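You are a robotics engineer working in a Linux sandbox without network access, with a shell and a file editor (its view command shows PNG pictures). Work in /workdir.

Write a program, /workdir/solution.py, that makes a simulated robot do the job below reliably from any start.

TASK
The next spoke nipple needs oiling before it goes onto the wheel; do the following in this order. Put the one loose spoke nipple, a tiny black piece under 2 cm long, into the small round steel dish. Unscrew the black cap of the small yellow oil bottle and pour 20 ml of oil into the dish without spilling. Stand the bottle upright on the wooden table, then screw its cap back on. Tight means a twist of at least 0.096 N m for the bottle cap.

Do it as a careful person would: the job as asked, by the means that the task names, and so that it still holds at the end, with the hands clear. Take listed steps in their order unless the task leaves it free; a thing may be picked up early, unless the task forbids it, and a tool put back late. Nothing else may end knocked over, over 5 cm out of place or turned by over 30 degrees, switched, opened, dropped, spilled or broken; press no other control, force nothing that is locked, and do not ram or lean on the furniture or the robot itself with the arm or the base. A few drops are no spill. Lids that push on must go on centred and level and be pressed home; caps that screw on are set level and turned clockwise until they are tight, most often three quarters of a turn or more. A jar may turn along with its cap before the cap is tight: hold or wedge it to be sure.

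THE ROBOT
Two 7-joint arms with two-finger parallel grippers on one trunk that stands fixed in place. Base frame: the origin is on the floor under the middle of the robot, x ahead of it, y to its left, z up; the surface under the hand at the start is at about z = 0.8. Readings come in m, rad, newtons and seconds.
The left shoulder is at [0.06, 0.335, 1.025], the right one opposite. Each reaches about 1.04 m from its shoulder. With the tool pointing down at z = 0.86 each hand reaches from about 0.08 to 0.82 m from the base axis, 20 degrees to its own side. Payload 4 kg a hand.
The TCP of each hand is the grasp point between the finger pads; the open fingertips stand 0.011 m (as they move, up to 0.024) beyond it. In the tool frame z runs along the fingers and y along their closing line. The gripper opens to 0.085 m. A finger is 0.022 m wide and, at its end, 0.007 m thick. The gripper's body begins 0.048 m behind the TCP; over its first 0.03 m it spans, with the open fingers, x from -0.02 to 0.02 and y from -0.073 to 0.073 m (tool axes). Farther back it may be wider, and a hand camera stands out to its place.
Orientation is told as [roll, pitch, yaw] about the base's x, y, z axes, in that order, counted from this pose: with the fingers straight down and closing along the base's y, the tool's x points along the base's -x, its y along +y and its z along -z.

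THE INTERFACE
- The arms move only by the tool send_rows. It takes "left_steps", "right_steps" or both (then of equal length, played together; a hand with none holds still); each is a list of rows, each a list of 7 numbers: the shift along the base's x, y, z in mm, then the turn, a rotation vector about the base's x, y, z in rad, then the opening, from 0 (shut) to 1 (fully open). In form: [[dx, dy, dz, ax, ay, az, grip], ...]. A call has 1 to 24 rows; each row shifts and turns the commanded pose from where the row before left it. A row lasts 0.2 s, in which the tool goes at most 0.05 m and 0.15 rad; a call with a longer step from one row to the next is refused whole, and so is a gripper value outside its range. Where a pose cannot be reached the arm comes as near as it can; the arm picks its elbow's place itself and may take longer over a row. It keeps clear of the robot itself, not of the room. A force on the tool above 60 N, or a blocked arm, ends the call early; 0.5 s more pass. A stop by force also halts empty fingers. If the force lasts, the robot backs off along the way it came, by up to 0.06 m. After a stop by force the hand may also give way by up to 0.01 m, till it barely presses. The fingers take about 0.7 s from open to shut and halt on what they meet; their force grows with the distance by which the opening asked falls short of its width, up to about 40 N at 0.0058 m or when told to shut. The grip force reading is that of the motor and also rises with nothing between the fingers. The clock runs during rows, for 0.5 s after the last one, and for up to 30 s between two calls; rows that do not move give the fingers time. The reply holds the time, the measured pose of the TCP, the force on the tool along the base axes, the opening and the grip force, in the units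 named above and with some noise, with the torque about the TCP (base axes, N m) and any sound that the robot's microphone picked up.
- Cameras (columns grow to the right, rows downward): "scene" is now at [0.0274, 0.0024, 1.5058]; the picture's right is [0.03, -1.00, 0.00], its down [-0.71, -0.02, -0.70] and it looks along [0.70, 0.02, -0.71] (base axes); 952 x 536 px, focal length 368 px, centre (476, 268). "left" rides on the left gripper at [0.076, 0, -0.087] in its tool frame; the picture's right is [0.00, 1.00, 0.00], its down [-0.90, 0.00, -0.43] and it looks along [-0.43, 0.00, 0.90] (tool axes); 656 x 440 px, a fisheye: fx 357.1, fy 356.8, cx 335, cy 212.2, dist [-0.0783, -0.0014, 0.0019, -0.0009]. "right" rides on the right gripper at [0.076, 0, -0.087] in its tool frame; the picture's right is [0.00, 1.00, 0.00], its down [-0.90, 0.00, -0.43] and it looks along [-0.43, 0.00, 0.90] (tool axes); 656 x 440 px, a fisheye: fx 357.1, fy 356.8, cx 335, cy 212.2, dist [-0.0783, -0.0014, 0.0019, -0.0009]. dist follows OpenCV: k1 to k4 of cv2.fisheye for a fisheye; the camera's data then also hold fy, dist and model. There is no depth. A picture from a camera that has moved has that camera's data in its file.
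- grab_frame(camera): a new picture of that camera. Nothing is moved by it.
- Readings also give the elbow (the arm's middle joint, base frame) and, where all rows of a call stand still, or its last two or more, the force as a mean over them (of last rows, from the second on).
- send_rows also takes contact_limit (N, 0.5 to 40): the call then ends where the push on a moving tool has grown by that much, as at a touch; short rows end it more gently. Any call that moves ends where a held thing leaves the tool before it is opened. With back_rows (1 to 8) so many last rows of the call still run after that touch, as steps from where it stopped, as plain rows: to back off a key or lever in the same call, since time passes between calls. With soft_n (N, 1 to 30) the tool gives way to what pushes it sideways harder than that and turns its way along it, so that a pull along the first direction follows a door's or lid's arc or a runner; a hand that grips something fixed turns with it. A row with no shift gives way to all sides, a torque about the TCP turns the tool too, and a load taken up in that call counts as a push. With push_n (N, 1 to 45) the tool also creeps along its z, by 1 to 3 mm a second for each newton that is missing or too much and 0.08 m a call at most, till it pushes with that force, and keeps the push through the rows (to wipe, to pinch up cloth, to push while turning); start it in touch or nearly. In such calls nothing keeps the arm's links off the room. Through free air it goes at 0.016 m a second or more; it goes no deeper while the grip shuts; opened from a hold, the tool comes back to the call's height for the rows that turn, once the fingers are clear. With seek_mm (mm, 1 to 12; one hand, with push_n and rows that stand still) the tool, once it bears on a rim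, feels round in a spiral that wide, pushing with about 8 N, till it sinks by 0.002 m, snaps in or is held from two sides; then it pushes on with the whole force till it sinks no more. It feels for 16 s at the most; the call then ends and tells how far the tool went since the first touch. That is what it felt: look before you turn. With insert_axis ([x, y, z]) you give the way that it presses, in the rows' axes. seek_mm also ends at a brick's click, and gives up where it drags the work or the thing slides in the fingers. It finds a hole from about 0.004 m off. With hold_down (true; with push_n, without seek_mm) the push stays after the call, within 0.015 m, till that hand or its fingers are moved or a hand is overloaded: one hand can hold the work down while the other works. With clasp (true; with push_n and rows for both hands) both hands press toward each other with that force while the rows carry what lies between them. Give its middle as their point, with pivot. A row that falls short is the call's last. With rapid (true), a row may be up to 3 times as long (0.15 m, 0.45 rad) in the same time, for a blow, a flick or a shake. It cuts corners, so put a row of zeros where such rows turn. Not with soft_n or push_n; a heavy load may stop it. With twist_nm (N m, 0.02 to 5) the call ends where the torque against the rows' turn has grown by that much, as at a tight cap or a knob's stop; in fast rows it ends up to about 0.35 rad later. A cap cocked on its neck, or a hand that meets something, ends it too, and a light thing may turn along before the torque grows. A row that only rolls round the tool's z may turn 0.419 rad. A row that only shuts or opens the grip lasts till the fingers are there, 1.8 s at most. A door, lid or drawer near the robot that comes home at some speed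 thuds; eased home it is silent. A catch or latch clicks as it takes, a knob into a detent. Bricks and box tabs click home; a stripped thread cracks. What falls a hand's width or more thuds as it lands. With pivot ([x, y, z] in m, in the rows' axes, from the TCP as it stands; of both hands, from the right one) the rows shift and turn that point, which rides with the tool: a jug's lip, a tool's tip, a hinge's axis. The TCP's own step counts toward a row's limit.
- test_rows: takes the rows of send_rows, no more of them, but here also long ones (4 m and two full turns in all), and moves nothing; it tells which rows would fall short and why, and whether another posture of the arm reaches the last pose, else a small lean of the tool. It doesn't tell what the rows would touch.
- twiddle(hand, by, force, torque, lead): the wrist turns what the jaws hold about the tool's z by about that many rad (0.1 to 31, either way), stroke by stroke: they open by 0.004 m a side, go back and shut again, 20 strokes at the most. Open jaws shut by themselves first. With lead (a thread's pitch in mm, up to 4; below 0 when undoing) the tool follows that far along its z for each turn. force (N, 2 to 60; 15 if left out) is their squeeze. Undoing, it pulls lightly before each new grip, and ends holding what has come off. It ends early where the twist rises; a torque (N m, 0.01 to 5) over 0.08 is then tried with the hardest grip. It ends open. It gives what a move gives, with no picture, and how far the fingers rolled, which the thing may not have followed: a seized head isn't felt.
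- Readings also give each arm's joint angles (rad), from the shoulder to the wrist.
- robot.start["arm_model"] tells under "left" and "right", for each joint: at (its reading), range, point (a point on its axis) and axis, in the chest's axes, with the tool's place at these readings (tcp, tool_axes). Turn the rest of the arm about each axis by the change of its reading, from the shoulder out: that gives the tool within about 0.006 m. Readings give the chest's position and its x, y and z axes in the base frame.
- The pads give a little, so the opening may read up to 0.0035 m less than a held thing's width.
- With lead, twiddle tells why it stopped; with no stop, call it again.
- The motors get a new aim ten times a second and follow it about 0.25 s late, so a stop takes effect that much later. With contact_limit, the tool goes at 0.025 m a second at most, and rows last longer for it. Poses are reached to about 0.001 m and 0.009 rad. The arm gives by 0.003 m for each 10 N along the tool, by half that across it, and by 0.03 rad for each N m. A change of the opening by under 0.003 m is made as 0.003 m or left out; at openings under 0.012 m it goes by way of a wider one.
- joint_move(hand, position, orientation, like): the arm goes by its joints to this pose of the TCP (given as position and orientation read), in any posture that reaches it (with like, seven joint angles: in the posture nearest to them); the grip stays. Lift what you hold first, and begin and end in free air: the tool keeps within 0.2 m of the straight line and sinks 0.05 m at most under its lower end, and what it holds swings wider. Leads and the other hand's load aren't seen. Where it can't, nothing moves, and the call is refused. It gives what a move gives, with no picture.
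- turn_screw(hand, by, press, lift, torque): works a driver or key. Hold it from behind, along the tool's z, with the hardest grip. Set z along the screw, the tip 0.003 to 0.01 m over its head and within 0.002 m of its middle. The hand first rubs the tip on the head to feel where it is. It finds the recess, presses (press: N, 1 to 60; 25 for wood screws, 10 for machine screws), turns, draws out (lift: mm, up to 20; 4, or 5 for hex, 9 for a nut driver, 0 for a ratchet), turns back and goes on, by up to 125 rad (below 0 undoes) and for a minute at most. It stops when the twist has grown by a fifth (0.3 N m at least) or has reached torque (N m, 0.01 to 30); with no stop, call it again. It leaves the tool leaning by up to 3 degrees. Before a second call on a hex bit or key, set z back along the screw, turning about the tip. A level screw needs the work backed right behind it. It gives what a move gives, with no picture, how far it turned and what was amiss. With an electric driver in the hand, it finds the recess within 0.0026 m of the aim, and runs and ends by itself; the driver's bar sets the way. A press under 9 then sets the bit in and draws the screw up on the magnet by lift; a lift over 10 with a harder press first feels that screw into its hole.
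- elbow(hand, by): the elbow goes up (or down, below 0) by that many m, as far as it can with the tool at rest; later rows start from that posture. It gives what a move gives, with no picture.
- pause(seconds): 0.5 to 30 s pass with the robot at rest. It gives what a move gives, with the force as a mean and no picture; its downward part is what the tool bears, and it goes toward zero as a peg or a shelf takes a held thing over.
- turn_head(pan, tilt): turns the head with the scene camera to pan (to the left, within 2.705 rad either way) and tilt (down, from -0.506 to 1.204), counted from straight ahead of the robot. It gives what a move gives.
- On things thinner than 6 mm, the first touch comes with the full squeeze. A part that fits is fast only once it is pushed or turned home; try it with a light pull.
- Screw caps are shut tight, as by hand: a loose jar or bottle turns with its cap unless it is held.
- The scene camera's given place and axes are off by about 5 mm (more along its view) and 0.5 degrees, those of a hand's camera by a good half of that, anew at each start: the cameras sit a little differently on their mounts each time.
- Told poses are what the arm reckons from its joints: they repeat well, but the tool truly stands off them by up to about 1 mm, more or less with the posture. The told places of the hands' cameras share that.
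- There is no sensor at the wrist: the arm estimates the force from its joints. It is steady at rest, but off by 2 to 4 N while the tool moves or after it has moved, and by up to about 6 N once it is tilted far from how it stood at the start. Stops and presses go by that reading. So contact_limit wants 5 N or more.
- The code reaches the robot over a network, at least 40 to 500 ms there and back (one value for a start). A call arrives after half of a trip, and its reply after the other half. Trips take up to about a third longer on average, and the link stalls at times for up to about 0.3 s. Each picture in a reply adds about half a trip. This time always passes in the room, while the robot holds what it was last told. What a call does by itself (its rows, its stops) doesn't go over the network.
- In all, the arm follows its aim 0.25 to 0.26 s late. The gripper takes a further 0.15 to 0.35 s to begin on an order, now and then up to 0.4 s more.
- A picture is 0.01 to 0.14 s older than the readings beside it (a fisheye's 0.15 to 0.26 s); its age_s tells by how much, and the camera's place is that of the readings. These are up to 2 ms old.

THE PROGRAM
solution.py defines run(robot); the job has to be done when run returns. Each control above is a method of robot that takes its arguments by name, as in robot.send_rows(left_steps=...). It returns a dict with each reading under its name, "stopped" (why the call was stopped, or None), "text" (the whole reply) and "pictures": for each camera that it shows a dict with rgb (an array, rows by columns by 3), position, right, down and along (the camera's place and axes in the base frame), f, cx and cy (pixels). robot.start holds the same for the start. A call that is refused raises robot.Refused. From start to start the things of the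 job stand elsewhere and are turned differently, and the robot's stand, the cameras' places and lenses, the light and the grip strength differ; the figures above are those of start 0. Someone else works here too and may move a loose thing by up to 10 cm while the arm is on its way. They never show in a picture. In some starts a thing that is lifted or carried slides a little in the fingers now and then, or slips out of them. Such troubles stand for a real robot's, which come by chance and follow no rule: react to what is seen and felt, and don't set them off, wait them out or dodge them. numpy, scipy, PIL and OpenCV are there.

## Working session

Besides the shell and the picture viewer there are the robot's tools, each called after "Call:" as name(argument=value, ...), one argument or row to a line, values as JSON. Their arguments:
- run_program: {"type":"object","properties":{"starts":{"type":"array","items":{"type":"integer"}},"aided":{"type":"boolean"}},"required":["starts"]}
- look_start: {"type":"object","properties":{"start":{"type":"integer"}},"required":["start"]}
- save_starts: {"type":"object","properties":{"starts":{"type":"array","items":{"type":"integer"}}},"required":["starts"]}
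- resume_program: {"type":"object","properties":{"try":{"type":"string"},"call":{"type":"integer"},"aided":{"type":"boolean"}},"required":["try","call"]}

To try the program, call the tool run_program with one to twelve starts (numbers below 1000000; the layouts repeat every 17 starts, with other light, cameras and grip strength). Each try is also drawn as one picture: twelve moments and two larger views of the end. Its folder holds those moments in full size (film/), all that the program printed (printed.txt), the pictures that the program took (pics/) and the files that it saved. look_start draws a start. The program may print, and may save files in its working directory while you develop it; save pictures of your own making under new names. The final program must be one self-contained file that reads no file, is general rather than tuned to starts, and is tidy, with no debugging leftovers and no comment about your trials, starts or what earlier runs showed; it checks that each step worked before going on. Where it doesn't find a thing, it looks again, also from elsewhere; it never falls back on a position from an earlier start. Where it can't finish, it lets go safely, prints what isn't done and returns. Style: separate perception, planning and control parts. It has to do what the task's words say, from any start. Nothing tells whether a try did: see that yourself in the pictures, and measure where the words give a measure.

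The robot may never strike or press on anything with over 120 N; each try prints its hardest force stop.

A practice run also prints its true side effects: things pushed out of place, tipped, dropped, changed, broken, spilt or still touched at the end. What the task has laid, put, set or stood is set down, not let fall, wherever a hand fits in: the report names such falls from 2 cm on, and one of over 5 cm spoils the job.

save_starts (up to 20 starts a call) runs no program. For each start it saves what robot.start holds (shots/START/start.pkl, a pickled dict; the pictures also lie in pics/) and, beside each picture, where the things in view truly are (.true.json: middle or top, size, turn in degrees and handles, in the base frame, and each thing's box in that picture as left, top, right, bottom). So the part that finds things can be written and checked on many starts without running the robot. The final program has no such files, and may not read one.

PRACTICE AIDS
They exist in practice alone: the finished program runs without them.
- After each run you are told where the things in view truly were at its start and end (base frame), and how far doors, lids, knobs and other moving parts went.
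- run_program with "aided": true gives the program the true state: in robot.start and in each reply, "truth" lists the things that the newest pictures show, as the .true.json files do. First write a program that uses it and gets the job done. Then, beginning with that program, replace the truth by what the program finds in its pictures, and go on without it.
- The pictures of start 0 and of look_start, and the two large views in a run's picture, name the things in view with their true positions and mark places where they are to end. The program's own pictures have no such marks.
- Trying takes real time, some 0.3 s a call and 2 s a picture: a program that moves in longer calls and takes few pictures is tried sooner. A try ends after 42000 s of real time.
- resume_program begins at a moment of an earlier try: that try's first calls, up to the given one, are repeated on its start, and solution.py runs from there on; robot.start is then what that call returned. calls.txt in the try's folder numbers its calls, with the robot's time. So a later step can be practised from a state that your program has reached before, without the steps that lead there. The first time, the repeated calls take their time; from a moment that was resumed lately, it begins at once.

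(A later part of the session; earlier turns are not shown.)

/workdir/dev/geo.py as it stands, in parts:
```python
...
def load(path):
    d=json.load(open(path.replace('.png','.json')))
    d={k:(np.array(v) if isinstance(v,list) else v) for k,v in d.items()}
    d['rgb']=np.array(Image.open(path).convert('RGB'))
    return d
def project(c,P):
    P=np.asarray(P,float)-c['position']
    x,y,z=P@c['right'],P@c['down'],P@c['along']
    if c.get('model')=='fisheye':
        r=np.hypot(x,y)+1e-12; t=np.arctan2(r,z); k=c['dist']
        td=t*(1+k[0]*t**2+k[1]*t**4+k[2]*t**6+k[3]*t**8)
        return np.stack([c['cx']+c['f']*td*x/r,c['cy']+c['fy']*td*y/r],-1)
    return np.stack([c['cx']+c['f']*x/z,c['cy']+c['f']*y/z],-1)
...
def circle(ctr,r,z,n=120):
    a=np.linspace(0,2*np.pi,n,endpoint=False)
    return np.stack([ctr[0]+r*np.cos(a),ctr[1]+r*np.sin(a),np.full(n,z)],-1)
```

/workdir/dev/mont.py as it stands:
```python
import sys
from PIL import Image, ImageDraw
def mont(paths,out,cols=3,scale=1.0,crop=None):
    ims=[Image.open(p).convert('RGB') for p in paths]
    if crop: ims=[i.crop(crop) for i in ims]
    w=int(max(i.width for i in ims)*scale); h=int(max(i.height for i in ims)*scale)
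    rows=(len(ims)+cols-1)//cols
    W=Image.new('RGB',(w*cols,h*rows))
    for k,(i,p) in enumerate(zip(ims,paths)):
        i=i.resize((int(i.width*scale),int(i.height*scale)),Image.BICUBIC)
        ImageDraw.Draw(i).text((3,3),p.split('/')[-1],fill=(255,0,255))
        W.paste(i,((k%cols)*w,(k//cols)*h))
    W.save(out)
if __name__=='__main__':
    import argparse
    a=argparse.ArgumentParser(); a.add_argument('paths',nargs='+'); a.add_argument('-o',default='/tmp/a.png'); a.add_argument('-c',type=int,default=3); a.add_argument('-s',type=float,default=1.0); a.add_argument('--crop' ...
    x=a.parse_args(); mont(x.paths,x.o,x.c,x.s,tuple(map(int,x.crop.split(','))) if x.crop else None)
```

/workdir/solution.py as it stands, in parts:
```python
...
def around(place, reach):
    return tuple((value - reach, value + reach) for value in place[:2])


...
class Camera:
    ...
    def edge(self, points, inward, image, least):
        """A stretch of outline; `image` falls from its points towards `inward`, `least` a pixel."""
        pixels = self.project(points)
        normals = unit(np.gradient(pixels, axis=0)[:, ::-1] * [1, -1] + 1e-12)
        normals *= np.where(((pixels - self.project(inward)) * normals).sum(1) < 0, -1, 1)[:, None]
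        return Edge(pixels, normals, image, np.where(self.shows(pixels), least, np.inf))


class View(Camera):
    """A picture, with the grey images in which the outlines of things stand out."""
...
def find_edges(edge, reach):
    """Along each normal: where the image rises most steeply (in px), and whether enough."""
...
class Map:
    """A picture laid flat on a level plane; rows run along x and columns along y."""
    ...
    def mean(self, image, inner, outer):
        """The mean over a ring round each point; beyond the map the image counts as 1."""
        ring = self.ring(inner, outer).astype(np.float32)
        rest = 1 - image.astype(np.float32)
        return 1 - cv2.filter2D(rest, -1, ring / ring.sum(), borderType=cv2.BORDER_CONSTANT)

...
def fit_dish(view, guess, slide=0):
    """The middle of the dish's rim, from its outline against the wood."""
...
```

```bash
cd /workdir; cat dev/src/e_job.py
```

```text
# ======================================================================================
# The job
# ======================================================================================

CLEAR_SCORE = {"nipple": 0.3, "dish": 0.45, "bottle": 0.6}
OIL_WANTED = 20.0
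TIGHTENING = 0.2
THREAD_PITCH = 2.5
DRY_ROLL = np.radians(50)
GREATEST_ROLL = np.radians(150)


class Job:
    """The steps of the job. Each begins from what the hands hold and see, so it can be tried again."""

    def __init__(self, robot):
        self.rig = Rig(robot)
        self.left, self.right = Hand(self.rig, "left"), Hand(self.rig, "right")
        pictures = robot.start["pictures"]
        self.views = [hand.view(pictures[hand.name]) for hand in (self.left, self.right)]
        self.free = np.concatenate([bare_wood(view) for view in self.views])
        self.views.append(View(pictures["scene"]))
        self.places = {}
        self.nipple_lifted, self.capped = False, True
        self.bottle = self.cap = None
        self.spot = self.seated_cap_top = None
        self.gauge, self.oil, self.first_flow = None, 0.0, None

    # ---------------------------------------------------------------- finding things

    def see(self, thing, view, area=WORK_AREA):
        if thing == "bottle":
            return see_bottle(view, area, self.capped)
        return {"nipple": see_nipple, "dish": see_dish}[thing](view, area)

    def likely_places(self, thing, hand):
        """Where a thing was last seen, then where it shows in new pictures from one lookout after another."""
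        if thing in self.places:
            yield self.places[thing]
        for lookout in (None,) + LOOKOUTS[hand.name]:
            if lookout:
                hand.rise()
                hand.move(from_above(at_height(lookout, 1.06), hand=hand.name))
                self.views = [hand.look(), View(self.rig.picture("scene"))]
            elif thing in self.places:
                self.views = [self.left.look(), self.right.look(), View(self.rig.picture("scene"))]
            for sighting in agree([s for view in self.views for s in self.see(thing, view)])[:2]:
                if sighting.score > 0.35:
                    yield sighting.place

    def roughly(self, thing, hand):
        """The best known place of a thing."""
        for place in self.likely_places(thing, hand):
            self.places[thing] = place
            return place
        raise Setback(f"the {thing} is nowhere to be seen")

    def locate(self, thing, hand, go_near):
        """Takes the hand to each likely place of a thing till its camera shows the thing clearly."""
        for place in self.likely_places(thing, hand):
            go_near(place)
            sighting = self.sight(thing, hand.look(), place)
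            if sighting:
                return sighting
        raise Setback(f"the {thing} is nowhere to be seen")

    def sight(self, thing, view, near):
        """Notes and gives a clear sighting of a thing near a place, or None."""
        sightings = self.see(thing, view, around(near, 0.16))
        dbg("sight", thing, sightings[:2], truth(self.rig, thing)) #DBG
        if not sightings or sightings[0].score < CLEAR_SCORE[thing]:
            return None
        self.places[thing] = sightings[0].place
        return sightings[0]

    def confirm(self, thing, view):
        """Sights a thing once more, where it was seen just before."""
        place = self.places[thing]
        sightings = self.see(thing, view, around(place, 0.07))
        dbg("confirm", thing, sightings[:2], truth(self.rig, thing)) #DBG
        for sighting in sightings:
            if apart(sighting.place, place) < 0.012 and sighting.score > CLEAR_SCORE[thing] - 0.22:
                self.places[thing] = sighting.place
                return sighting
        raise Setback(f"the {thing} is no longer where it was")

    def follow_dish(self, view):
        """The dish's rim, near where it was seen just before."""
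        dish = fit_dish(view, self.places["dish"], slide=9)
        dbg("follow dish", dish) #DBG
        if dish.score < 0.3:
            raise Setback("the dish is no longer where it was")
        self.places["dish"] = dish.place
        return dish.place

    def park(self, hand):
        hand.rise()
        hand.move(from_above(PARKED[hand.name], hand=hand.name))

    def fly(self, pose, **options):
        """Takes the right hand to a pose, over the dish, and over the bottle if that stands near the way."""
        start, over = self.right.pose, []
        if apart(start.place, pose.place) > 0.012:
            near = apart_from_line(self.places["bottle"], start.place, pose.place) < 0.10
            height = CLEAR_HEIGHT if near else LOW_HEIGHT
            over = [raised(end, height - end.place[2]) for end in (start, pose) if end.place[2] < height - 0.005]
        self.right.move(*over, pose, **options)

    # ---------------------------------------------------------------- the nipple

    def put_nipple_in_dish(self):
        nipple, dish = self.roughly("nipple", self.right), self.roughly("dish", self.right)
        if min(apart([nipple, dish], self.roughly("bottle", self.left))) < 0.10:
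            self.park(self.right)
            self.bring_bottle_to_work_spot(keep_off=(nipple, dish))
            self.let_go_of_bottle()
        if apart(self.left.pose.place, PARKED["left"]) > 0.02:
            self.park(self.left)
        if not self.right.holding:
            if self.nipple_lifted and self.nipple_lies_in_dish():
                return
            self.pick_up_nipple()
        self.lay_nipple_in_dish()
        if not self.nipple_lies_in_dish():
            raise Setback("the nipple is not in the dish")

    def pick_up_nipple(self):
        hand = self.right
        nipple = self.locate("nipple", hand, lambda place: self.fly(from_above(at_height(place, CLEAR_HEIGHT))))
        for height in (0.05, 0.018):
            yaw = pinch_yaw(nipple, self.places["dish"])
            self.fly(tips_at(at_height(nipple.place, TABLE + height), yaw), opening=0.28)
            nipple = self.confirm("nipple", hand.look())
        grasp = tips_at(at_height(nipple.place, TABLE), yaw)
        hand.settle(raised(grasp, 0.008))
        if not hand.feel_down(grasp.place[2] - 0.006, grasp.place[2]):
            raise Setback("the fingers did not meet the table")
        hand.move(raised(hand.pose, 0.001))
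        if not 0.0025 < hand.grip(0.0) < 0.018:
            hand.grip(0.28)
            raise Setback("the fingers missed the nipple")
        self.nipple_lifted = True
        hand.rise(LOW_HEIGHT, speed=0.1)

    def sight_dish(self):
        """The dish, from where the right hand's camera sees all of it past the fingers."""
        def go_near(place):
            self.fly(from_above(at_height(place, TABLE + 0.085) + [0.02, 0, 0]), speed=0.15)

        return self.locate("dish", self.right, go_near).place

    def lay_nipple_in_dish(self):
        hand = self.right
        dish = self.sight_dish()
        if apart(hand.pose.place, dish) > 0.04:
            dish = self.sight_dish()
        floor = tips_at(dish - 0.012 * UP)
        hand.move(raised(floor, 0.03), speed=0.1)
        dish = self.follow_dish(hand.look())
        if not hand.holding:
            raise Setback("the nipple has slipped out")
        floor = tips_at(dish - 0.012 * UP)
        hand.move(raised(floor, 0.006), speed=0.08)
        if not hand.feel_down(floor.place[2] - 0.012, floor.place[2]):
            raise Setback("the fingers did not meet the dish's floor")
        hand.move(raised(hand.pose, 0.001))
        hand.grip(0.25)
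        hand.rise(LOW_HEIGHT, speed=0.1)

    def nipple_lies_in_dish(self):
        self.right.opening = 1.0
        dish = self.sight_dish()
        return shows_nipple_in_dish(self.right.newest_view, dish)

    # ---------------------------------------------------------------- the bottle

    def back_off_left(self):
        """Takes the open left hand back along its fingers and up."""
        hand = self.left
        if hand.pose.place[2] < SIDE_GRIP_HEIGHT + 0.04:
            hand.move(Pose(hand.pose.place - 0.07 * hand.pose.axes[:, 2], hand.pose.axes), speed=0.12, opening=1.0)
        hand.rise()

    def let_go_of_bottle(self):
        self.left.grip(1.0)
        self.bottle = None
        self.back_off_left()

    def take_bottle(self):
        hand, dish = self.left, self.places["dish"]

        def go_near(place):
            self.back_off_left()
            hand.move(from_the_side(place, side_yaw(place, dish)[0], back=0.12, up=0.08), opening=1.0)

        bottle = self.locate("bottle", hand, go_near)
        yaw = side_yaw(bottle.place, dish)[0]
        hand.move(from_the_side(bottle.place, yaw, back=0.12, up=0.08), from_the_side(bottle.place, yaw, back=0.06))
        bottle = self.confirm("bottle", hand.look())
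        hand.move(from_the_side(bottle.place, yaw), speed=0.1)
        self.close_on_bottle(yaw)

    def close_on_bottle(self, yaw):
        """With the open fingers round the standing bottle: centres them on it and shuts them."""
        hand = self.left
        bottle = fit_standing_bottle(hand.look(), self.places["bottle"], self.capped, doubt=0.006)
        dbg("close on", bottle, truth(self.rig, "bottle")) #DBG
        if bottle.score < 0.5:
            raise Setback("the bottle is not between the fingers")
        grasp = from_the_side(bottle.place, yaw)
        if np.linalg.norm(grasp.place - hand.pose.place) > 0.0012:
            hand.settle(grasp)
        if abs(hand.grip(0.0) - 2 * BOTTLE_RADIUS) > 0.005:
            hand.grip(1.0)
            raise Setback("the fingers missed the bottle")
        view = hand.look()
        self.places["bottle"] = foot = fit_standing_bottle(view, bottle.place, self.capped).place
        self.bottle = Held.standing(foot, hand.pose)
        if self.capped and self.seated_cap_top is None:
            self.seated_cap_top = measure_cap_top(view, foot)
            dbg("seated", self.seated_cap_top) #DBG

    def check_bottle(self):
        """Measures anew how the bottle sits in the left hand."""
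        if not self.left.holding:
            raise Setback("the bottle has slipped out")
        held, score = fit_held_bottle(self.left.look(), self.left.pose, self.bottle, self.capped)
        dbg("held bottle", held.foot * 1000, held.axis, round(score, 2), truth_held(self.rig, self.left.pose, "bottle")) #DBG
        if score > 0.45:
            self.bottle = held

    def stand_bottle_at(self, spot):
        """Carries the bottle to a spot, sets it down, lets it stand free and takes hold of it again."""
        hand = self.left
        yaw = side_yaw(spot, self.places["dish"])[0]
        axes = facing(yaw, SIDE_LEAN)
        hand.move(upright(self.bottle, axes, at_height(spot, TABLE + 0.035)), speed=0.15, rate=0.5)
        self.check_bottle()
        down = upright(self.bottle, axes, at_height(spot, TABLE))
        hand.move(raised(down, 0.006), speed=0.1)
        if not hand.feel_down(down.place[2] - 0.012, down.place[2]):
            raise Setback("the bottle did not meet the table")
        self.places["bottle"], self.bottle = spot, None
        hand.grip(0.8)
        self.close_on_bottle(yaw)

    def bring_bottle_to_work_spot(self, keep_off):
        if not self.left.holding:
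            self.take_bottle()
        foot = self.bottle.in_base(self.left.pose)[0]
        self.spot = at_height(work_spot(foot, self.places["dish"], self.free, keep_off), TABLE)
        dbg("spot", self.spot) #DBG
        if np.linalg.norm(self.spot - foot) > 0.003:
            self.left.rise(SIDE_GRIP_HEIGHT + 0.035, speed=0.1)
            self.stand_bottle_at(self.spot)

    def stand_bottle(self):
        if not self.left.holding:
            self.take_bottle()
        elif self.bottle.in_base(self.left.pose)[0][2] > TABLE + 0.002:
            self.stand_bottle_at(self.spot)

    # ---------------------------------------------------------------- the cap

    def over_neck(self, height):
        """A pose of the right hand from which its camera sees the neck past the fingers."""
        return from_above(at_height(self.places["bottle"], TABLE + height) + [0.012, 0, 0])

    def sight_neck(self):
        """The bottle's foot as the right hand's camera sees it."""
        bottle = fit_standing_bottle(self.right.look(), self.places["bottle"], self.capped, doubt=0.004)
        dbg("neck", bottle, "left says", self.places["bottle"], truth(self.rig, "bottle")) #DBG
        return bottle.place if bottle.score > 0.45 else self.places["bottle"]

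    def around_cap(self):
        """Puts the open right fingers round the cap on the bottle."""
        hand = self.right
        hand.rise()
        hand.move(self.over_neck(0.17), self.over_neck(0.14), opening=0.42)
        grasp = from_above(at_height(self.sight_neck(), TABLE + CAP_TOP + 0.009))
        hand.move(raised(grasp, 0.022), speed=0.1)
        hand.settle(grasp)

    def unscrew_cap(self):
        hand = self.right
        if not self.left.holding and apart(hand.pose.place, PARKED["right"]) > 0.02:
            self.park(hand)
        self.bring_bottle_to_work_spot(keep_off=(self.places["dish"],))
        dbg_hook(self, "before") #DBG
        self.around_cap()
        self.twist_cap_off()

    def twist_cap_off(self):
        hand = self.right
        for _ in range(3):
            hand.twiddle(-12, force=30, torque=0.6, lead=-THREAD_PITCH)
            if hand.holding:
                break
        else:
            raise Setback("the cap has not come off")
        self.cap = Held.standing(hand.pose.place - (CAP_HEIGHT + 0.009) * UP, hand.pose)
        hand.rise(speed=0.08)
        self.capped = False
        view, foot = self.left.look(), self.places["bottle"]
        if fit_standing_bottle(view, foot, False).score < fit_standing_bottle(view, foot, True).score:
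            self.capped = True
            raise Setback("the cap is still on the bottle")

    def check_cap(self, view):
        """Measures anew how the cap sits in the right hand."""
        if not self.right.holding:
            raise Setback("the cap has slipped out")
        held, score = fit_held_cap(view, self.right.pose, self.cap)
        dbg("held cap", held.foot * 1000, held.axis, round(score, 2), truth_held(self.rig, self.right.pose, "cap")) #DBG
        if score > 0.5:
            self.cap = held

    def carry_cap(self, pose):
        hand = self.right
        hand.rise()
        *through, _ = past_the_dish(hand.pose.place, pose.place, self.places["dish"])
        hand.move(*(from_above(place) for place in through), pose)

    def set_cap_on_neck(self):
        hand = self.right
        self.check_cap(hand.look())
        self.carry_cap(self.over_neck(0.17))
        hand.move(self.over_neck(0.14))
        on_rim = upright(self.cap, hand.pose.axes, at_height(self.sight_neck(), TABLE + NECK_TOP))
        hand.move(raised(on_rim, 0.008), speed=0.1)
        hand.settle(raised(on_rim, 0.003))
        dbg("above", truth(self.rig, "cap", True), truth(self.rig, "bottle")) #DBG
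        rim = on_rim.place[2]
        hand.feel_down(rim - 0.014, rim)
        dbg("sunk", rim - hand.pose.place[2], truth(self.rig, "cap", True)) #DBG
        if hand.pose.place[2] > rim - 0.004:
            hand.send([[0] * 6] * 2, push_n=8, seek_mm=4)
            dbg("sought", rim - hand.pose.place[2], truth(self.rig, "cap", True)) #DBG
        if hand.pose.place[2] > rim - 0.004:
            raise Setback("the cap does not go over the neck")
        self.capped = True

    def screw_cap_on(self):
        hand = self.right
        if not self.left.holding:
            self.take_bottle()
        if self.capped:
            self.around_cap()
        else:
            self.set_cap_on_neck()
        for _ in range(5):
            rolled, why = hand.twiddle(12, force=20, torque=TIGHTENING, lead=THREAD_PITCH)
            if rolled < 0.25 and "twist" in why:
                break
        else:
            raise Setback("the cap does not get tight")
        hand.grip(0.42)
        hand.rise()
        proud = measure_cap_top(self.left.look(), self.places["bottle"]) - self.seated_cap_top
        dbg("proud", proud, truth(self.rig, "cap")) #DBG
        if proud > 0.0015:
            self.around_cap()
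            self.twist_cap_off()
            raise Setback("the cap has stuck before it was home")

    # ---------------------------------------------------------------- the oil

    def stand_by(self, plan):
        """A pose of the right hand over its lookout that leaves the left hand all the room it needs."""
        place = at_height(plan.lookout.place, CLEAR_HEIGHT + 0.02)
        place[1] = min(place[1], self.spot[1] - 0.14)
        return from_above(place, plan.yaw - np.pi / 2)

    def pour_oil(self):
        left, right = self.left, self.right
        if not left.holding:
            self.take_bottle()
        dish = self.locate("dish", right, lambda place: self.carry_cap(self.stand_by(Pouring(place)))).place
        plan = Pouring(dish)
        self.carry_cap(self.stand_by(plan))
        left.rise(SIDE_GRIP_HEIGHT + 0.04, speed=0.1)
        left.move(raised(plan.pose(self.bottle, np.radians(20)), 0.008), speed=0.12, rate=0.4)
        self.check_bottle()
        right.move(raised(plan.lookout, CLEAR_HEIGHT + 0.02 - plan.lookout.place[2]), plan.lookout)
        view = right.look()
        self.check_cap(view)
        plan.dish = self.follow_dish(view)
        self.gauge = self.gauge or Gauge(view, plan.dish)
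        try:
            self.meter_oil(plan)
        finally:
            if left.holding:
                self.tip(plan, np.radians(20), rate=0.7)
            right.move(raised(right.pose, CLEAR_HEIGHT + 0.02 - right.pose.place[2]), self.stand_by(plan))

    def tip(self, plan, roll, rate):
        """Rolls the bottle about its lip, to this angle from upright."""
        now = -turn_between(facing(plan.yaw, SIDE_LEAN), self.left.pose.axes) @ self.left.pose.axes[:, 2]
        count = int(abs(roll - now) / (rate * ROW_TIME)) + 1
        self.left.follow([plan.pose(self.bottle, angle) for angle in np.linspace(now, roll, count + 1)[1:]])

    def read_oil(self, plan):
        view = self.right.look()
        plan.dish = self.follow_dish(view)
        self.oil = self.gauge.read(view, plan.dish, bottle_and_fingers(self.left.pose, self.bottle))
        return self.oil

    def meter_oil(self, plan):
        if dbg_dry(self, plan): return #DBG
        roll, history = DRY_ROLL, []
        while roll < GREATEST_ROLL:
            self.tip(plan, roll, rate=0.4)
            history.append((self.rig.readings["t"], self.read_oil(plan)))
            (then, before), (now, oil) = history[max(len(history) - 3, 0)], history[-1]
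            flow = (oil - before) / max(now - then, 0.5)
            dbg("pour %.1f" % np.degrees(roll), "t", now, "oil %.1f flow %.2f" % (oil, flow), np.round(self.gauge.info, 2)) #DBG
            if oil + 1.2 * flow >= OIL_WANTED:
                self.tip(plan, roll - np.radians(25), rate=0.7)
                self.rig.call("pause", seconds=1.5)
                oil = self.read_oil(plan)
                dbg("rest", "oil %.1f" % oil, np.round(self.gauge.info, 2)) #DBG
                if oil > OIL_WANTED - 1.2:
                    return
                history = []
            elif oil < 0.3:
                roll += np.radians(3)
            else:
                wanted = np.clip((OIL_WANTED - oil) / 5, 0.5, 1.8)
                roll += np.radians(np.clip(2.0 * (wanted - flow) + 0.4 * wanted, -1.5, 2.0))
        raise Setback("the bottle gives no more oil")

    # ---------------------------------------------------------------- the whole

    def clear_hands(self):
        """Lets go of all that is held, on the table, and takes both hands away."""
        if self.left.holding:
            self.stand_bottle()
        self.right.rise()
        self.let_go_of_bottle()
        self.park(self.right)
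        dbg_hook(self, "after") #DBG


def tried(step, attempts=5):
    """Does a step, again after each setback; tells whether it worked in the end."""
    for _ in range(attempts):
        try:
            dbg("STEP", step.__name__) #DBG
            step()
            return True
        except Setback as setback:
            dbg("SETBACK", setback) #DBG
            print(f"Setback: {setback}.")
    return False


def run(robot):
    job = Job(robot)
    dbg_resume(job) #DBG
    steps = [("put the nipple into the dish", job.put_nipple_in_dish),
             ("unscrew the cap", job.unscrew_cap),
             ("pour the oil", job.pour_oil),
             ("stand the bottle on the table", job.stand_bottle),
             ("screw the cap back on", job.screw_cap_on)]
    while steps and tried(steps[0][1]):
        steps.pop(0)
    tried(job.clear_hands)
    print("Not done: " + "; ".join(name for name, _ in steps) + "." if steps
          else f"Done, with about {job.oil:.0f} ml of oil in the dish.")
```

```bash
cd /workdir; ls runs; cat runs/011_start16/log.txt | cut -c1-260 | head -120; cat dev/lib0.py | grep -n "def weigh" -A32
```

```text
002_start2
003_start2
004_start2
005_start2
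006_start2
007_start2
009_start0
009_start3
010_start0
010_start3
011_start0
011_start11
011_start16
011_start4
011_start6
011_start9
[  0   0.0] mount left [0.0131 0.456  2.6688 0.1867 1.451  3.3325] 0.7600
[  0   0.0] mount right [ 1.3287 -2.0133  2.992   1.0437  1.413   0.5584] 1.0000
[  0   0.0] STEP put_nipple_in_dish
[  3   6.2] sight nipple <0.5587 -0.2212 0.8030 s0.27> <0.6918 -0.3736 0.8030 s0.18> T [0.557, -0.221, 0.803] tilt 83 z [0.797, 0.808]
[  4   6.2] mount left [0.2558 0.5386 2.5274 0.5272 2.0041 2.2465] 0.9400
[  8   8.0] sight nipple <0.5580 -0.2208 0.8030 s0.31> <0.6928 -0.3749 0.8030 s0.15> T [0.557, -0.221, 0.803] tilt 83 z [0.797, 0.808]
[ 10   9.8] confirm nipple <0.5567 -0.2200 0.8030 s0.91> T [0.557, -0.221, 0.803] tilt 83 z [0.797, 0.808]
[ 12  11.1] confirm nipple <0.5560 -0.2201 0.8030 s0.14> T [0.557, -0.221, 0.803] tilt 83 z [0.797, 0.808]
[ 14  14.3] send_rows right [ 0.5561 -0.2204  0.8237] w 0.0238 q7 2.1940 stopped in row 7 (right hand): TOUCH
[ 20  24.4] sight dish <0.3846 0.1111 0.8203 s0.25> T [0.385, 0.112, 0.811] tilt 0 z [0.8, 0.821]
[ 25  26.0] sight dish <0.3846 0.1108 0.8203 s0.17> T [0.385, 0.112, 0.811] tilt 0 z [0.8, 0.821]
[ 31  34.0] sight dish <0.3830 0.1137 0.8202 s0.65> T [0.385, 0.112, 0.811] tilt 0 z [0.8, 0.821]
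[ 33  35.6] follow dish <0.3836 0.1127 0.8202 s0.56>
[ 35  39.0] send_rows right [0.3836 0.1129 0.832 ] w 0.0062 q7 1.7020 stopped in row 7 (right hand): TOUCH
[ 40  44.0] sight dish <0.3846 0.1107 0.8203 s0.18> <0.4854 0.0149 0.8203 s0.02> T [0.385, 0.112, 0.811] tilt 0 z [0.8, 0.821]
[ 45  45.6] sight dish <0.3851 0.1104 0.8203 s0.16> <0.4960 0.0215 0.8203 s0.03> T [0.385, 0.112, 0.811] tilt 0 z [0.8, 0.821]
[ 51  53.8] sight dish <0.3837 0.1129 0.8202 s0.78> <0.4865 0.0115 0.8203 s0.03> T [0.385, 0.112, 0.811] tilt 0 z [0.8, 0.821]
[ 51  53.8] in dish <0.3847 0.1134 0.8102 s0.92> <0.3553 0.0805 0.8102 s0.21> <0.4131 0.0997 0.8102 s0.20>
[ 51  53.8] STEP unscrew_cap
[ 55  62.5] sight bottle <0.5408 -0.0900 0.7999 s1.00> T [0.539, -0.089, 0.846] tilt 0 z [0.8, 0.893]
[ 57  64.6] confirm bottle <0.5396 -0.0901 0.7996 s0.92> T [0.539, -0.089, 0.846] tilt 0 z [0.8, 0.893]
[ 59  66.5] close on <0.5400 -0.0884 0.7995 s0.95> T [0.539, -0.089, 0.846] tilt 0 z [0.8, 0.893]
[ 63  69.9] seated 0.0972
[ 63  69.9] spot [ 0.5397 -0.0891  0.8   ]
[ 65  73.3] neck <0.5379 -0.0887 0.7998 s0.92> left says [ 0.5397 -0.0891  0.7995] T [0.539, -0.089, 0.847] tilt 0 z [0.8, 0.893]
[ 68 111.4] twiddle right [ 0.5382 -0.0887  0.9157] w 0.0172 q7 2.8680 fingers rolled: -6.981 | strokes: 3 | stopped: it has come off its thread and is still held
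[ 70 112.9] STEP pour_oil
[ 72 115.5] sight dish <0.3837 0.1091 0.8203 s0.42> <0.3077 0.0129 0.8203 s0.01> T [0.385, 0.112, 0.811] tilt 0 z [0.8, 0.821]
[ 77 117.2] sight dish <0.3839 0.1093 0.8203 s0.37> <0.3015 0.0098 0.8203 s0.02> T [0.385, 0.112, 0.811] tilt 0 z [0.8, 0.821]
[ 79 119.5] sight dish  T [0.385, 0.112, 0.811] tilt 0 z [0.8, 0.821]
[ 84 123.8] sight dish <0.3836 0.1092 0.8203 s0.42> <0.5313 0.0034 0.8203 s0.22> T [0.385, 0.112, 0.811] tilt 0 z [0.8, 0.821]
[ 86 128.0] sight dish  T [0.385, 0.112, 0.811] tilt 0 z [0.8, 0.821]
[ 91 135.9] sight dish <0.3838 0.1098 0.8203 s0.42> <0.5323 0.0042 0.8203 s0.23> T [0.385, 0.112, 0.811] tilt 0 z [0.8, 0.821]
[ 93 139.0] sight dish  T [0.385, 0.112, 0.811] tilt 0 z [0.8, 0.821]
[ 98 144.0] sight dish <0.3835 0.1082 0.8203 s0.39> <0.2973 0.0158 0.8203 s0.02> T [0.385, 0.112, 0.811] tilt 0 z [0.8, 0.821]
[100 146.5] sight dish  T [0.385, 0.112, 0.811] tilt 0 z [0.8, 0.821]
[105 151.2] sight dish <0.3842 0.1106 0.8203 s0.40> <0.2977 0.0112 0.8203 s0.03> T [0.385, 0.112, 0.811] tilt 0 z [0.8, 0.821]
[107 153.5] sight dish  T [0.385, 0.112, 0.811] tilt 0 z [0.8, 0.821]
[107 153.5] SETBACK the dish is nowhere to be seen
[107 153.5] STEP pour_oil
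[109 155.8] sight dish <0.3833 0.1091 0.8203 s0.41> <0.2982 0.0141 0.8203 s0.01> T [0.385, 0.112, 0.811] tilt 0 z [0.8, 0.821]
[114 157.3] sight dish <0.3838 0.1092 0.8203 s0.38> <0.2946 0.0177 0.8203 s0.03> T [0.385, 0.112, 0.811] tilt 0 z [0.8, 0.821]
[116 159.8] sight dish  T [0.385, 0.112, 0.811] tilt 0 z [0.8, 0.821]
[121 164.4] sight dish <0.3833 0.1093 0.8203 s0.42> <0.3079 0.0108 0.8203 s0.01> T [0.385, 0.112, 0.811] tilt 0 z [0.8, 0.821]
[123 168.1] sight dish  T [0.385, 0.112, 0.811] tilt 0 z [0.8, 0.821]
[128 175.3] sight dish <0.3829 0.1073 0.8203 s0.40> <0.2947 0.0181 0.8203 s0.03> T [0.385, 0.112, 0.811] tilt 0 z [0.8, 0.821]
[130 178.4] sight dish  T [0.385, 0.112, 0.811] tilt 0 z [0.8, 0.821]
[135 183.5] sight dish <0.3840 0.1088 0.8203 s0.39> <0.3003 0.0120 0.8203 s0.02> T [0.385, 0.112, 0.811] tilt 0 z [0.8, 0.821]
[137 186.6] sight dish  T [0.385, 0.112, 0.811] tilt 0 z [0.8, 0.821]
[142 192.1] sight dish <0.3840 0.1089 0.8203 s0.41> <0.2982 0.0161 0.8203 s0.02> T [0.385, 0.112, 0.811] tilt 0 z [0.8, 0.821]
[144 195.2] sight dish  T [0.385, 0.112, 0.811] tilt 0 z [0.8, 0.821]
[144 195.2] SETBACK the dish is nowhere to be seen
[144 195.2] STEP pour_oil
[146 198.1] sight dish <0.3840 0.1090 0.8203 s0.42> <0.3000 0.0058 0.8203 s0.02> T [0.385, 0.112, 0.811] tilt 0 z [0.8, 0.821]
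[151 199.7] sight dish <0.3840 0.1090 0.8203 s0.38> <0.5299 0.0046 0.8203 s0.16> T [0.385, 0.112, 0.811] tilt 0 z [0.8, 0.821]
[153 202.7] sight dish  T [0.385, 0.112, 0.811] tilt 0 z [0.8, 0.821]
[158 207.4] sight dish <0.3836 0.1098 0.8203 s0.42> <0.3082 0.0088 0.8203 s0.01> T [0.385, 0.112, 0.811] tilt 0 z [0.8, 0.821]
[160 211.2] sight dish <0.8793 -0.2775 0.8203 s0.07> T [0.385, 0.112, 0.811] tilt 0 z [0.8, 0.821]
[165 218.3] sight dish <0.3839 0.1081 0.8203 s0.36> <0.5287 0.0029 0.8203 s0.18> T [0.385, 0.112, 0.811] tilt 0 z [0.8, 0.821]
[167 220.7] sight dish  T [0.385, 0.112, 0.811] tilt 0 z [0.8, 0.821]
[172 225.3] sight dish <0.3846 0.1089 0.8203 s0.38> <0.2973 0.0175 0.8203 s0.02> T [0.385, 0.112, 0.811] tilt 0 z [0.8, 0.821]
[174 227.8] sight dish  T [0.385, 0.112, 0.811] tilt 0 z [0.8, 0.821]
[179 232.5] sight dish <0.3844 0.1106 0.8203 s0.38> <0.2996 0.0162 0.8203 s0.02> T [0.385, 0.112, 0.811] tilt 0 z [0.8, 0.821]
[181 235.6] sight dish  T [0.385, 0.112, 0.811] tilt 0 z [0.8, 0.821]
[181 235.6] SETBACK the dish is nowhere to be seen
[181 235.6] STEP pour_oil
[183 238.3] sight dish <0.3840 0.1089 0.8203 s0.42> <0.3085 0.0120 0.8203 s0.01> T [0.385, 0.112, 0.811] tilt 0 z [0.8, 0.821]
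[188 239.8] sight dish <0.3837 0.1088 0.8203 s0.38> <0.5285 0.0042 0.8203 s0.18> T [0.385, 0.112, 0.811] tilt 0 z [0.8, 0.821]
[190 242.1] sight dish  T [0.385, 0.112, 0.811] tilt 0 z [0.8, 0.821]
[195 246.6] sight dish <0.3838 0.1097 0.8203 s0.43> <0.2974 0.0038 0.8203 s0.02> T [0.385, 0.112, 0.811] tilt 0 z [0.8, 0.821]
[197 250.1] sight dish  T [0.385, 0.112, 0.811] tilt 0 z [0.8, 0.821]
[202 257.9] sight dish <0.3840 0.1092 0.8203 s0.37> <0.2968 0.0147 0.8203 s0.02> T [0.385, 0.112, 0.811] tilt 0 z [0.8, 0.821]
[204 260.4] sight dish  T [0.385, 0.112, 0.811] tilt 0 z [0.8, 0.821]
[209 265.1] sight dish <0.3837 0.1091 0.8203 s0.39> <0.2965 0.0162 0.8203 s0.02> T [0.385, 0.112, 0.811] tilt 0 z [0.8, 0.821]
[211 268.7] sight dish  T [0.385, 0.112, 0.811] tilt 0 z [0.8, 0.821]
[216 274.2] sight dish <0.3852 0.1087 0.8203 s0.37> <0.3091 0.0157 0.8203 s0.01> T [0.385, 0.112, 0.811] tilt 0 z [0.8, 0.821]
[218 276.5] sight dish  T [0.385, 0.112, 0.811] tilt 0 z [0.8, 0.821]
[218 276.5] SETBACK the dish is nowhere to be seen
[218 276.5] STEP pour_oil
[220 279.8] sight dish <0.3837 0.1092 0.8203 s0.42> <0.5315 0.0045 0.8203 s0.21> T [0.385, 0.112, 0.811] tilt 0 z [0.8, 0.821]
[225 281.3] sight dish <0.3839 0.1082 0.8203 s0.40> <0.2985 0.0184 0.8203 s0.01> T [0.385, 0.112, 0.811] tilt 0 z [0.8, 0.821]
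[227 283.6] sight dish  T [0.385, 0.112, 0.811] tilt 0 z [0.8, 0.821]
[232 288.0] sight dish <0.3834 0.1091 0.8203 s0.42> <0.5309 0.0033 0.8203 s0.22> T [0.385, 0.112, 0.811] tilt 0 z [0.8, 0.821]
[234 291.7] sight dish  T [0.385, 0.112, 0.811] tilt 0 z [0.8, 0.821]
[239 298.8] sight dish <0.3846 0.1066 0.8203 s0.41> <0.2991 0.0085 0.8203 s0.02> T [0.385, 0.112, 0.811] tilt 0 z [0.8, 0.821]
[241 301.9] sight dish  T [0.385, 0.112, 0.811] tilt 0 z [0.8, 0.821]
[246 307.0] sight dish <0.3831 0.1078 0.8203 s0.38> <0.3069 0.0158 0.8203 s0.01> T [0.385, 0.112, 0.811] tilt 0 z [0.8, 0.821]
[248 309.3] sight dish  T [0.385, 0.112, 0.811] tilt 0 z [0.8, 0.821]
[253 314.1] sight dish <0.3839 0.1103 0.8203 s0.41> <0.2968 0.0102 0.8203 s0.02> T [0.385, 0.112, 0.811] tilt 0 z [0.8, 0.821]
[255 316.5] sight dish  T [0.385, 0.112, 0.811] tilt 0 z [0.8, 0.821]
[255 316.5] SETBACK the dish is nowhere to be seen
[255 316.5] STEP clear_hands
47:def weigh(b,C,S=(0.52,-0.75)):
48-    robot=b.r
49-    b.move('right',[C[0],C[1],0.95],R0,grip=0.4,step=0.02)
50-    b.move('right',[C[0],C[1],0.906],R0,step=0.01)
51-    b.setgrip('right',0); b.show('right','cap')
52-    b.move('right',[C[0],C[1],0.95],R0,step=0.01)
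53-    b.move('right',[0.45,-0.1,1.05],R0,step=0.02)
54-    rep=b.move('right',[0.45,-0.6,1.05],R0,step=0.03); print(tail(rep))
55-    rep=b.move('right',[S[0],S[1],1.03],R0,step=0.02); print(tail(rep)); b.show('right','over scale')
56-    b.note(robot.grab_frame(camera='right'))
57-    rep=b.move('right',[S[0],S[1],0.94],R0,step=0.004,contact_limit=5); b.show('right','on scale')
58-    b.setgrip('right',0.6); b.note(robot.pause(seconds=2))
59-    b.note(robot.grab_frame(camera='right'))
60:def weigh(b,C,S=(0.53,-0.745)):
61-    robot=b.r; Rw=Rz(-1.2)@R0
62-    b.move('right',[C[0],C[1],0.95],R0,grip=0.4,step=0.02)
63-    b.move('right',[C[0],C[1],0.906],R0,step=0.01)
64-    b.setgrip('right',0); b.show('right','cap')
65-    b.move('right',[C[0],C[1],0.95],R0,step=0.01)
66-    b.move('right',[0.48,-0.1,1.02],Rw,step=0.02)
67-    rep=b.move('right',[0.48,-0.6,1.02],Rw,step=0.04); print(tail(rep))
68-    rep=b.move('right',[S[0],S[1],1.0],Rw,step=0.02); print(tail(rep)); b.show('right','over scale')
69-    rep=b.move('right',[S[0],S[1],0.96],Rw,step=0.003,contact_limit=5); b.show('right','on scale'); print(tail(rep))
70-    if not rep['stopped']: return
71-    b.setgrip('right',0.6); b.note(robot.pause(seconds=2))
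72-    b.move('right',[S[0],S[1]+0.03,1.03],Rw,step=0.02)
73-    b.note(robot.grab_frame(camera='right'))
```

```bash
cd /workdir; ls runs/011_start16/pics | head -50; ls runs/011_start16
```

```text
000_left.json
000_left.png
000_right.json
000_right.png
000_scene.json
000_scene.png
004_right.json
004_right.png
005_left.json
005_left.png
006_right.json
006_right.png
007_scene.json
007_scene.png
009_right.json
009_right.png
011_right.json
011_right.png
013_right.json
013_right.png
024_right.json
024_right.png
025_left.json
025_left.png
026_right.json
026_right.png
027_scene.json
027_scene.png
029_right.json
029_right.png
033_right.json
033_right.png
034_scene.json
034_scene.png
036_right.json
036_right.png
039_right.json
039_right.png
047_right.json
047_right.png
048_left.json
048_left.png
049_right.json
049_right.png
050_scene.json
050_scene.png
052_right.json
052_right.png
056_right.json
056_right.png
calls.txt
film
film.png
log.txt
pics
printed.txt
solution.py
```

```bash
cd /workdir; P=runs/011_start16/pics; python3 dev/mont.py $P/004_right.png $P/011_right.png $P/013_right.png $P/024_right.png $P/036_right.png $P/047_right.png -s 0.75 -c 3
```

```text
(no output)
```

View /tmp/a.png

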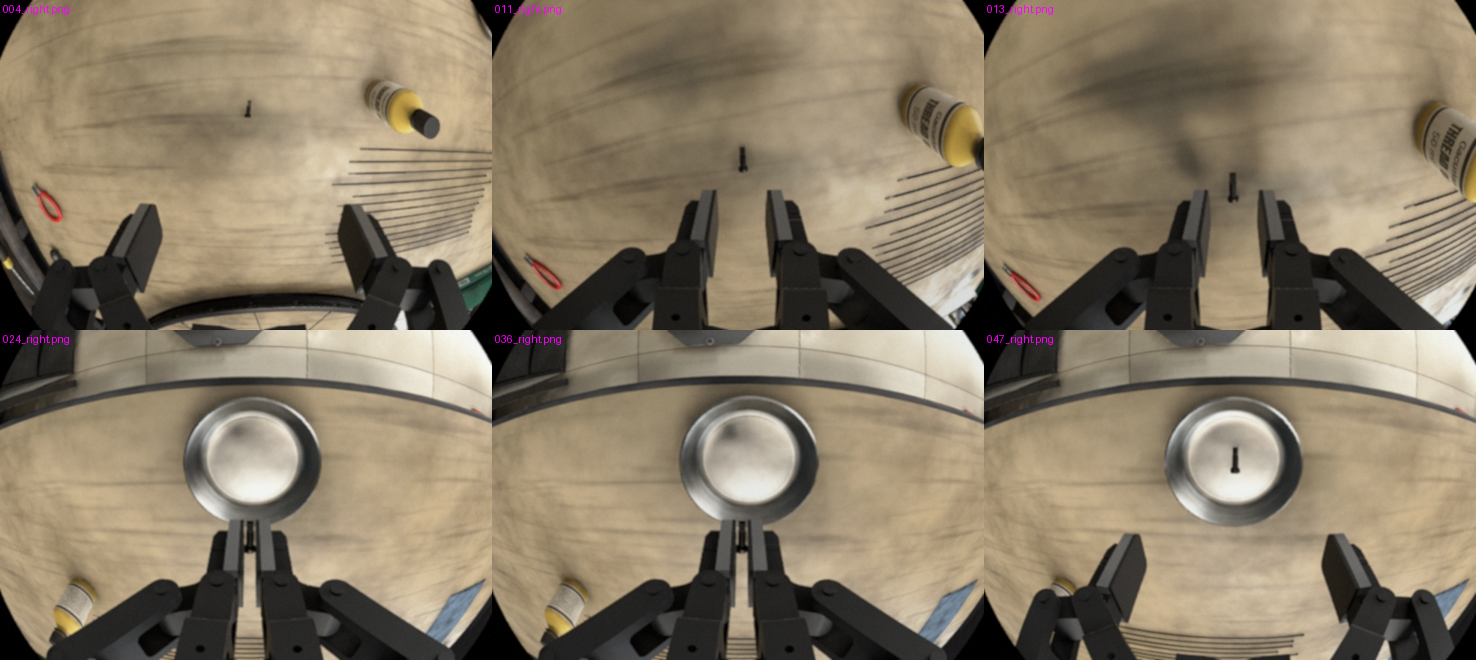

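```bash
cd /workdir/dev; cat geo.py | head -30; cat tdet.py; cat > /tmp/t.py <<'E'
import sys; sys.path.insert(0,'/workdir/dev'); sys.path.insert(0,'/workdir')
import geo, numpy as np, cv2
import solution as S
P='/workdir/runs/011_start16/pics/'
mount=np.array([1.3287,-2.0133,2.992,1.0437,1.413,0.5584])/1000
for n in ('024','036','047'):
    v=S.View(geo.load(P+n+'_right.png'),mount)
    flat=S.Map(v,S.DISH_RIM-0.003,0.002,S.around([0.385,0.112],0.16))
    other=np.where(flat.seen,np.clip(2*np.abs(flat.warmth/flat.wood-1)-0.4,0,1),0.5)
    r=flat.mean(other,0,0.038)-flat.mean(other,0.05,0.062)
    f=S.fit_dish(v,np.array([0.385,0.112,0.82]),6)
    e=v.edge(S.circle(f.place,S.DISH_RADIUS),f.place,v.warm,0.12)
    o,ok=S.find_edges(e,3)
    print(n,flat.wood,r.max(),f,ok.mean()); print(np.round(o[::4],1))
E
python3 /tmp/t.py
```

```text
import numpy as np, json, cv2
from PIL import Image
def load(path):
    d=json.load(open(path.replace('.png','.json')))
    d={k:(np.array(v) if isinstance(v,list) else v) for k,v in d.items()}
    d['rgb']=np.array(Image.open(path).convert('RGB'))
    return d
def project(c,P):
    P=np.asarray(P,float)-c['position']
    x,y,z=P@c['right'],P@c['down'],P@c['along']
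    if c.get('model')=='fisheye':
        r=np.hypot(x,y)+1e-12; t=np.arctan2(r,z); k=c['dist']
        td=t*(1+k[0]*t**2+k[1]*t**4+k[2]*t**6+k[3]*t**8)
        return np.stack([c['cx']+c['f']*td*x/r,c['cy']+c['fy']*td*y/r],-1)
    return np.stack([c['cx']+c['f']*x/z,c['cy']+c['f']*y/z],-1)
def ray(c,uv):
    uv=np.asarray(uv,float)
    x=(uv[...,0]-c['cx'])/c['f']; y=(uv[...,1]-c['cy'])/c.get('fy',c['f'])
    if c.get('model')=='fisheye':
        td=np.hypot(x,y)+1e-12; t=td.copy(); k=c['dist']
        for _ in range(10): t=td/(1+k[0]*t**2+k[1]*t**4+k[2]*t**6+k[3]*t**8)
        s=np.sin(t)/td; v=np.stack([x*s,y*s,np.cos(t)],-1)
    else:
        v=np.stack([x,y,np.ones_like(x)],-1); v/=np.linalg.norm(v,axis=-1,keepdims=True)
    return v@np.array([c['right'],c['down'],c['along']])
def sample(img,uv):
    return cv2.remap(img.astype(np.float32),uv[...,0].astype(np.float32),uv[...,1].astype(np.float32),cv2.INTER_LINEAR)
def ortho(c,ctr,z,half,n):
    g=np.linspace(half,-half,n); X,Y=np.meshgrid(g,g,indexing='ij')
    P=np.stack([ctr[0]+X,ctr[1]+Y,np.full_like(X,z)],-1)
import pickle,json,time,sys,glob,os
exec(open('/workdir/dev/src/a_head.py').read()+open('/workdir/dev/src/b_see.py').read())
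dbg=lambda *a:None
np.set_printoptions(precision=1,suppress=True,linewidth=200)
def pose(d,h): return Pose(np.array(d[h+'_position']),Rotation.from_euler('xyz',d[h+'_orientation']).as_matrix()@TOOL_DOWN)
E={'n':[],'d':[],'b':[]}
for s in sorted(int(os.path.basename(p)) for p in glob.glob('/workdir/shots/*')):
    d=pickle.load(open(f'/workdir/shots/{s}/start.pkl','rb')); T={}
    for c in ('left','right','scene'):
        for t in json.load(open(f'/workdir/shots/{s}/pics/000_{c}.true.json'))['things']: T[t['name']]=t
    tr={'n':np.array(T['lacing table']['top'])+[-0.133,-0.191,0.002],'d':np.array(T['nipple dish']['centre']),'b':np.array(T['oil bottle']['centre'])}
    t0=time.time(); M={h:measure_mount(d['pictures'][h],pose(d,h)) for h in ('left','right')}
    V=[View(d['pictures'][h],M[h][0]) for h in M]+[View(d['pictures']['scene'])]
    line='%2d q %.2f %.2f'%(s,M['left'][1],M['right'][1])
    for k,f in (('n',see_nipple),('d',see_dish),('b',see_bottle)):
        S=[f(v) for v in V]; line+=' | '+k
        for i,ss in enumerate(S):
            good=[q for q in ss if apart(q.place,tr[k])<0.02]; bad=[q for q in ss if apart(q.place,tr[k])>=0.02]
            line+=' %2d/%2d'%(100*good[0].score if good else 0,100*bad[0].score if bad else 0)
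            if good and i<2: E[k].append(apart(good[0].place,tr[k]))
        A=agree(sum(S,[]))
        line+=' OK' if A and apart(A[0].place,tr[k])<0.02 else ' **'
    print(line,'%.1fs'%(time.time()-t0))
for k in E: print(k,np.percentile(E[k],[50,90,100])*1000)
024 0.14640564 0.71297336 Sighting(place=array([0.3841, 0.1129, 0.8203]), score=0.625, heading=0.0) 0.8
[-2.3  2.8 -2.3 -1.6 -1.8 -2.8 -3.1 -3.1 -3.1 -1.9 -0.4 -0.1 -0.1 -0.   0.   0.3 -0.3  0.2 -0.  -0.  -0.  -0.7 -1.  -1.5 -0.8  0.2  0.3  0.5 -0.1 -3.1]
036 0.14626944 0.724211 Sighting(place=array([0.383 , 0.1137, 0.8202]), score=0.6666666666666666, heading=0.0) 0.8583333333333333
[-0.4 -1.6 -0.7 -0.3 -0.8 -3.1 -3.1 -1.3 -2.3 -2.5 -0.2  0.1  0.2 -0.2 -0.3 -0.1  0.6 -0.2 -0.2 -0.1 -0.1 -0.7 -0.9 -0.8 -0.4  0.4  0.9  0.8  2.7 -0.7]
047 0.14537826 0.8447526 Sighting(place=array([0.3831, 0.1128, 0.8202]), score=0.7333333333333333, heading=0.0) 0.9166666666666666
[-1.3 -2.3 -0.9 -0.3  0.1 -0.8 -3.1 -3.1 -3.1 -1.4 -0.3 -0.3  0.2 -0.2 -0.1  0.2  0.1  0.5 -0.3  0.  -0.5 -0.6  0.  -0.9 -0.5 -0.   0.7  0.3 -0.1 -0.9]
```

```bash
cd /workdir/dev; cat > /tmp/t.py <<'E'
import sys; sys.path.insert(0,'/workdir/dev'); sys.path.insert(0,'/workdir')
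import geo, numpy as np, cv2
import solution as S
from PIL import Image
P='/workdir/runs/011_start16/pics/'
mount=np.array([1.3287,-2.0133,2.992,1.0437,1.413,0.5584])/1000
rows=[]
for n in ('024','047'):
    v=S.View(geo.load(P+n+'_right.png'),mount)
    f=S.fit_dish(v,np.array([0.385,0.112,0.82]),6)
    px=v.project(S.circle(f.place,S.DISH_RADIUS)); c=px.mean(0).astype(int); k=2.4
    ims=[v.rgb,np.repeat((v.warm*100+40)[...,None],3,2),np.repeat((v.light**2)[...,None],3,2)]
    row=[]
    for im in ims:
        a=cv2.resize(np.clip(im[c[1]-105:c[1]+105,c[0]-105:c[0]+105],0,255).astype(np.uint8),None,fx=k,fy=k,interpolation=cv2.INTER_CUBIC)
        for p in px[::2]: cv2.circle(a,tuple(((p-c+105+.5)*k-.5).round().astype(int)),1,(255,0,0),-1)
        row.append(a)
    rows.append(np.hstack(row))
Image.fromarray(np.vstack(rows)).save('/tmp/a.png')
E
python3 /tmp/t.py
```

```text
(no output)
```

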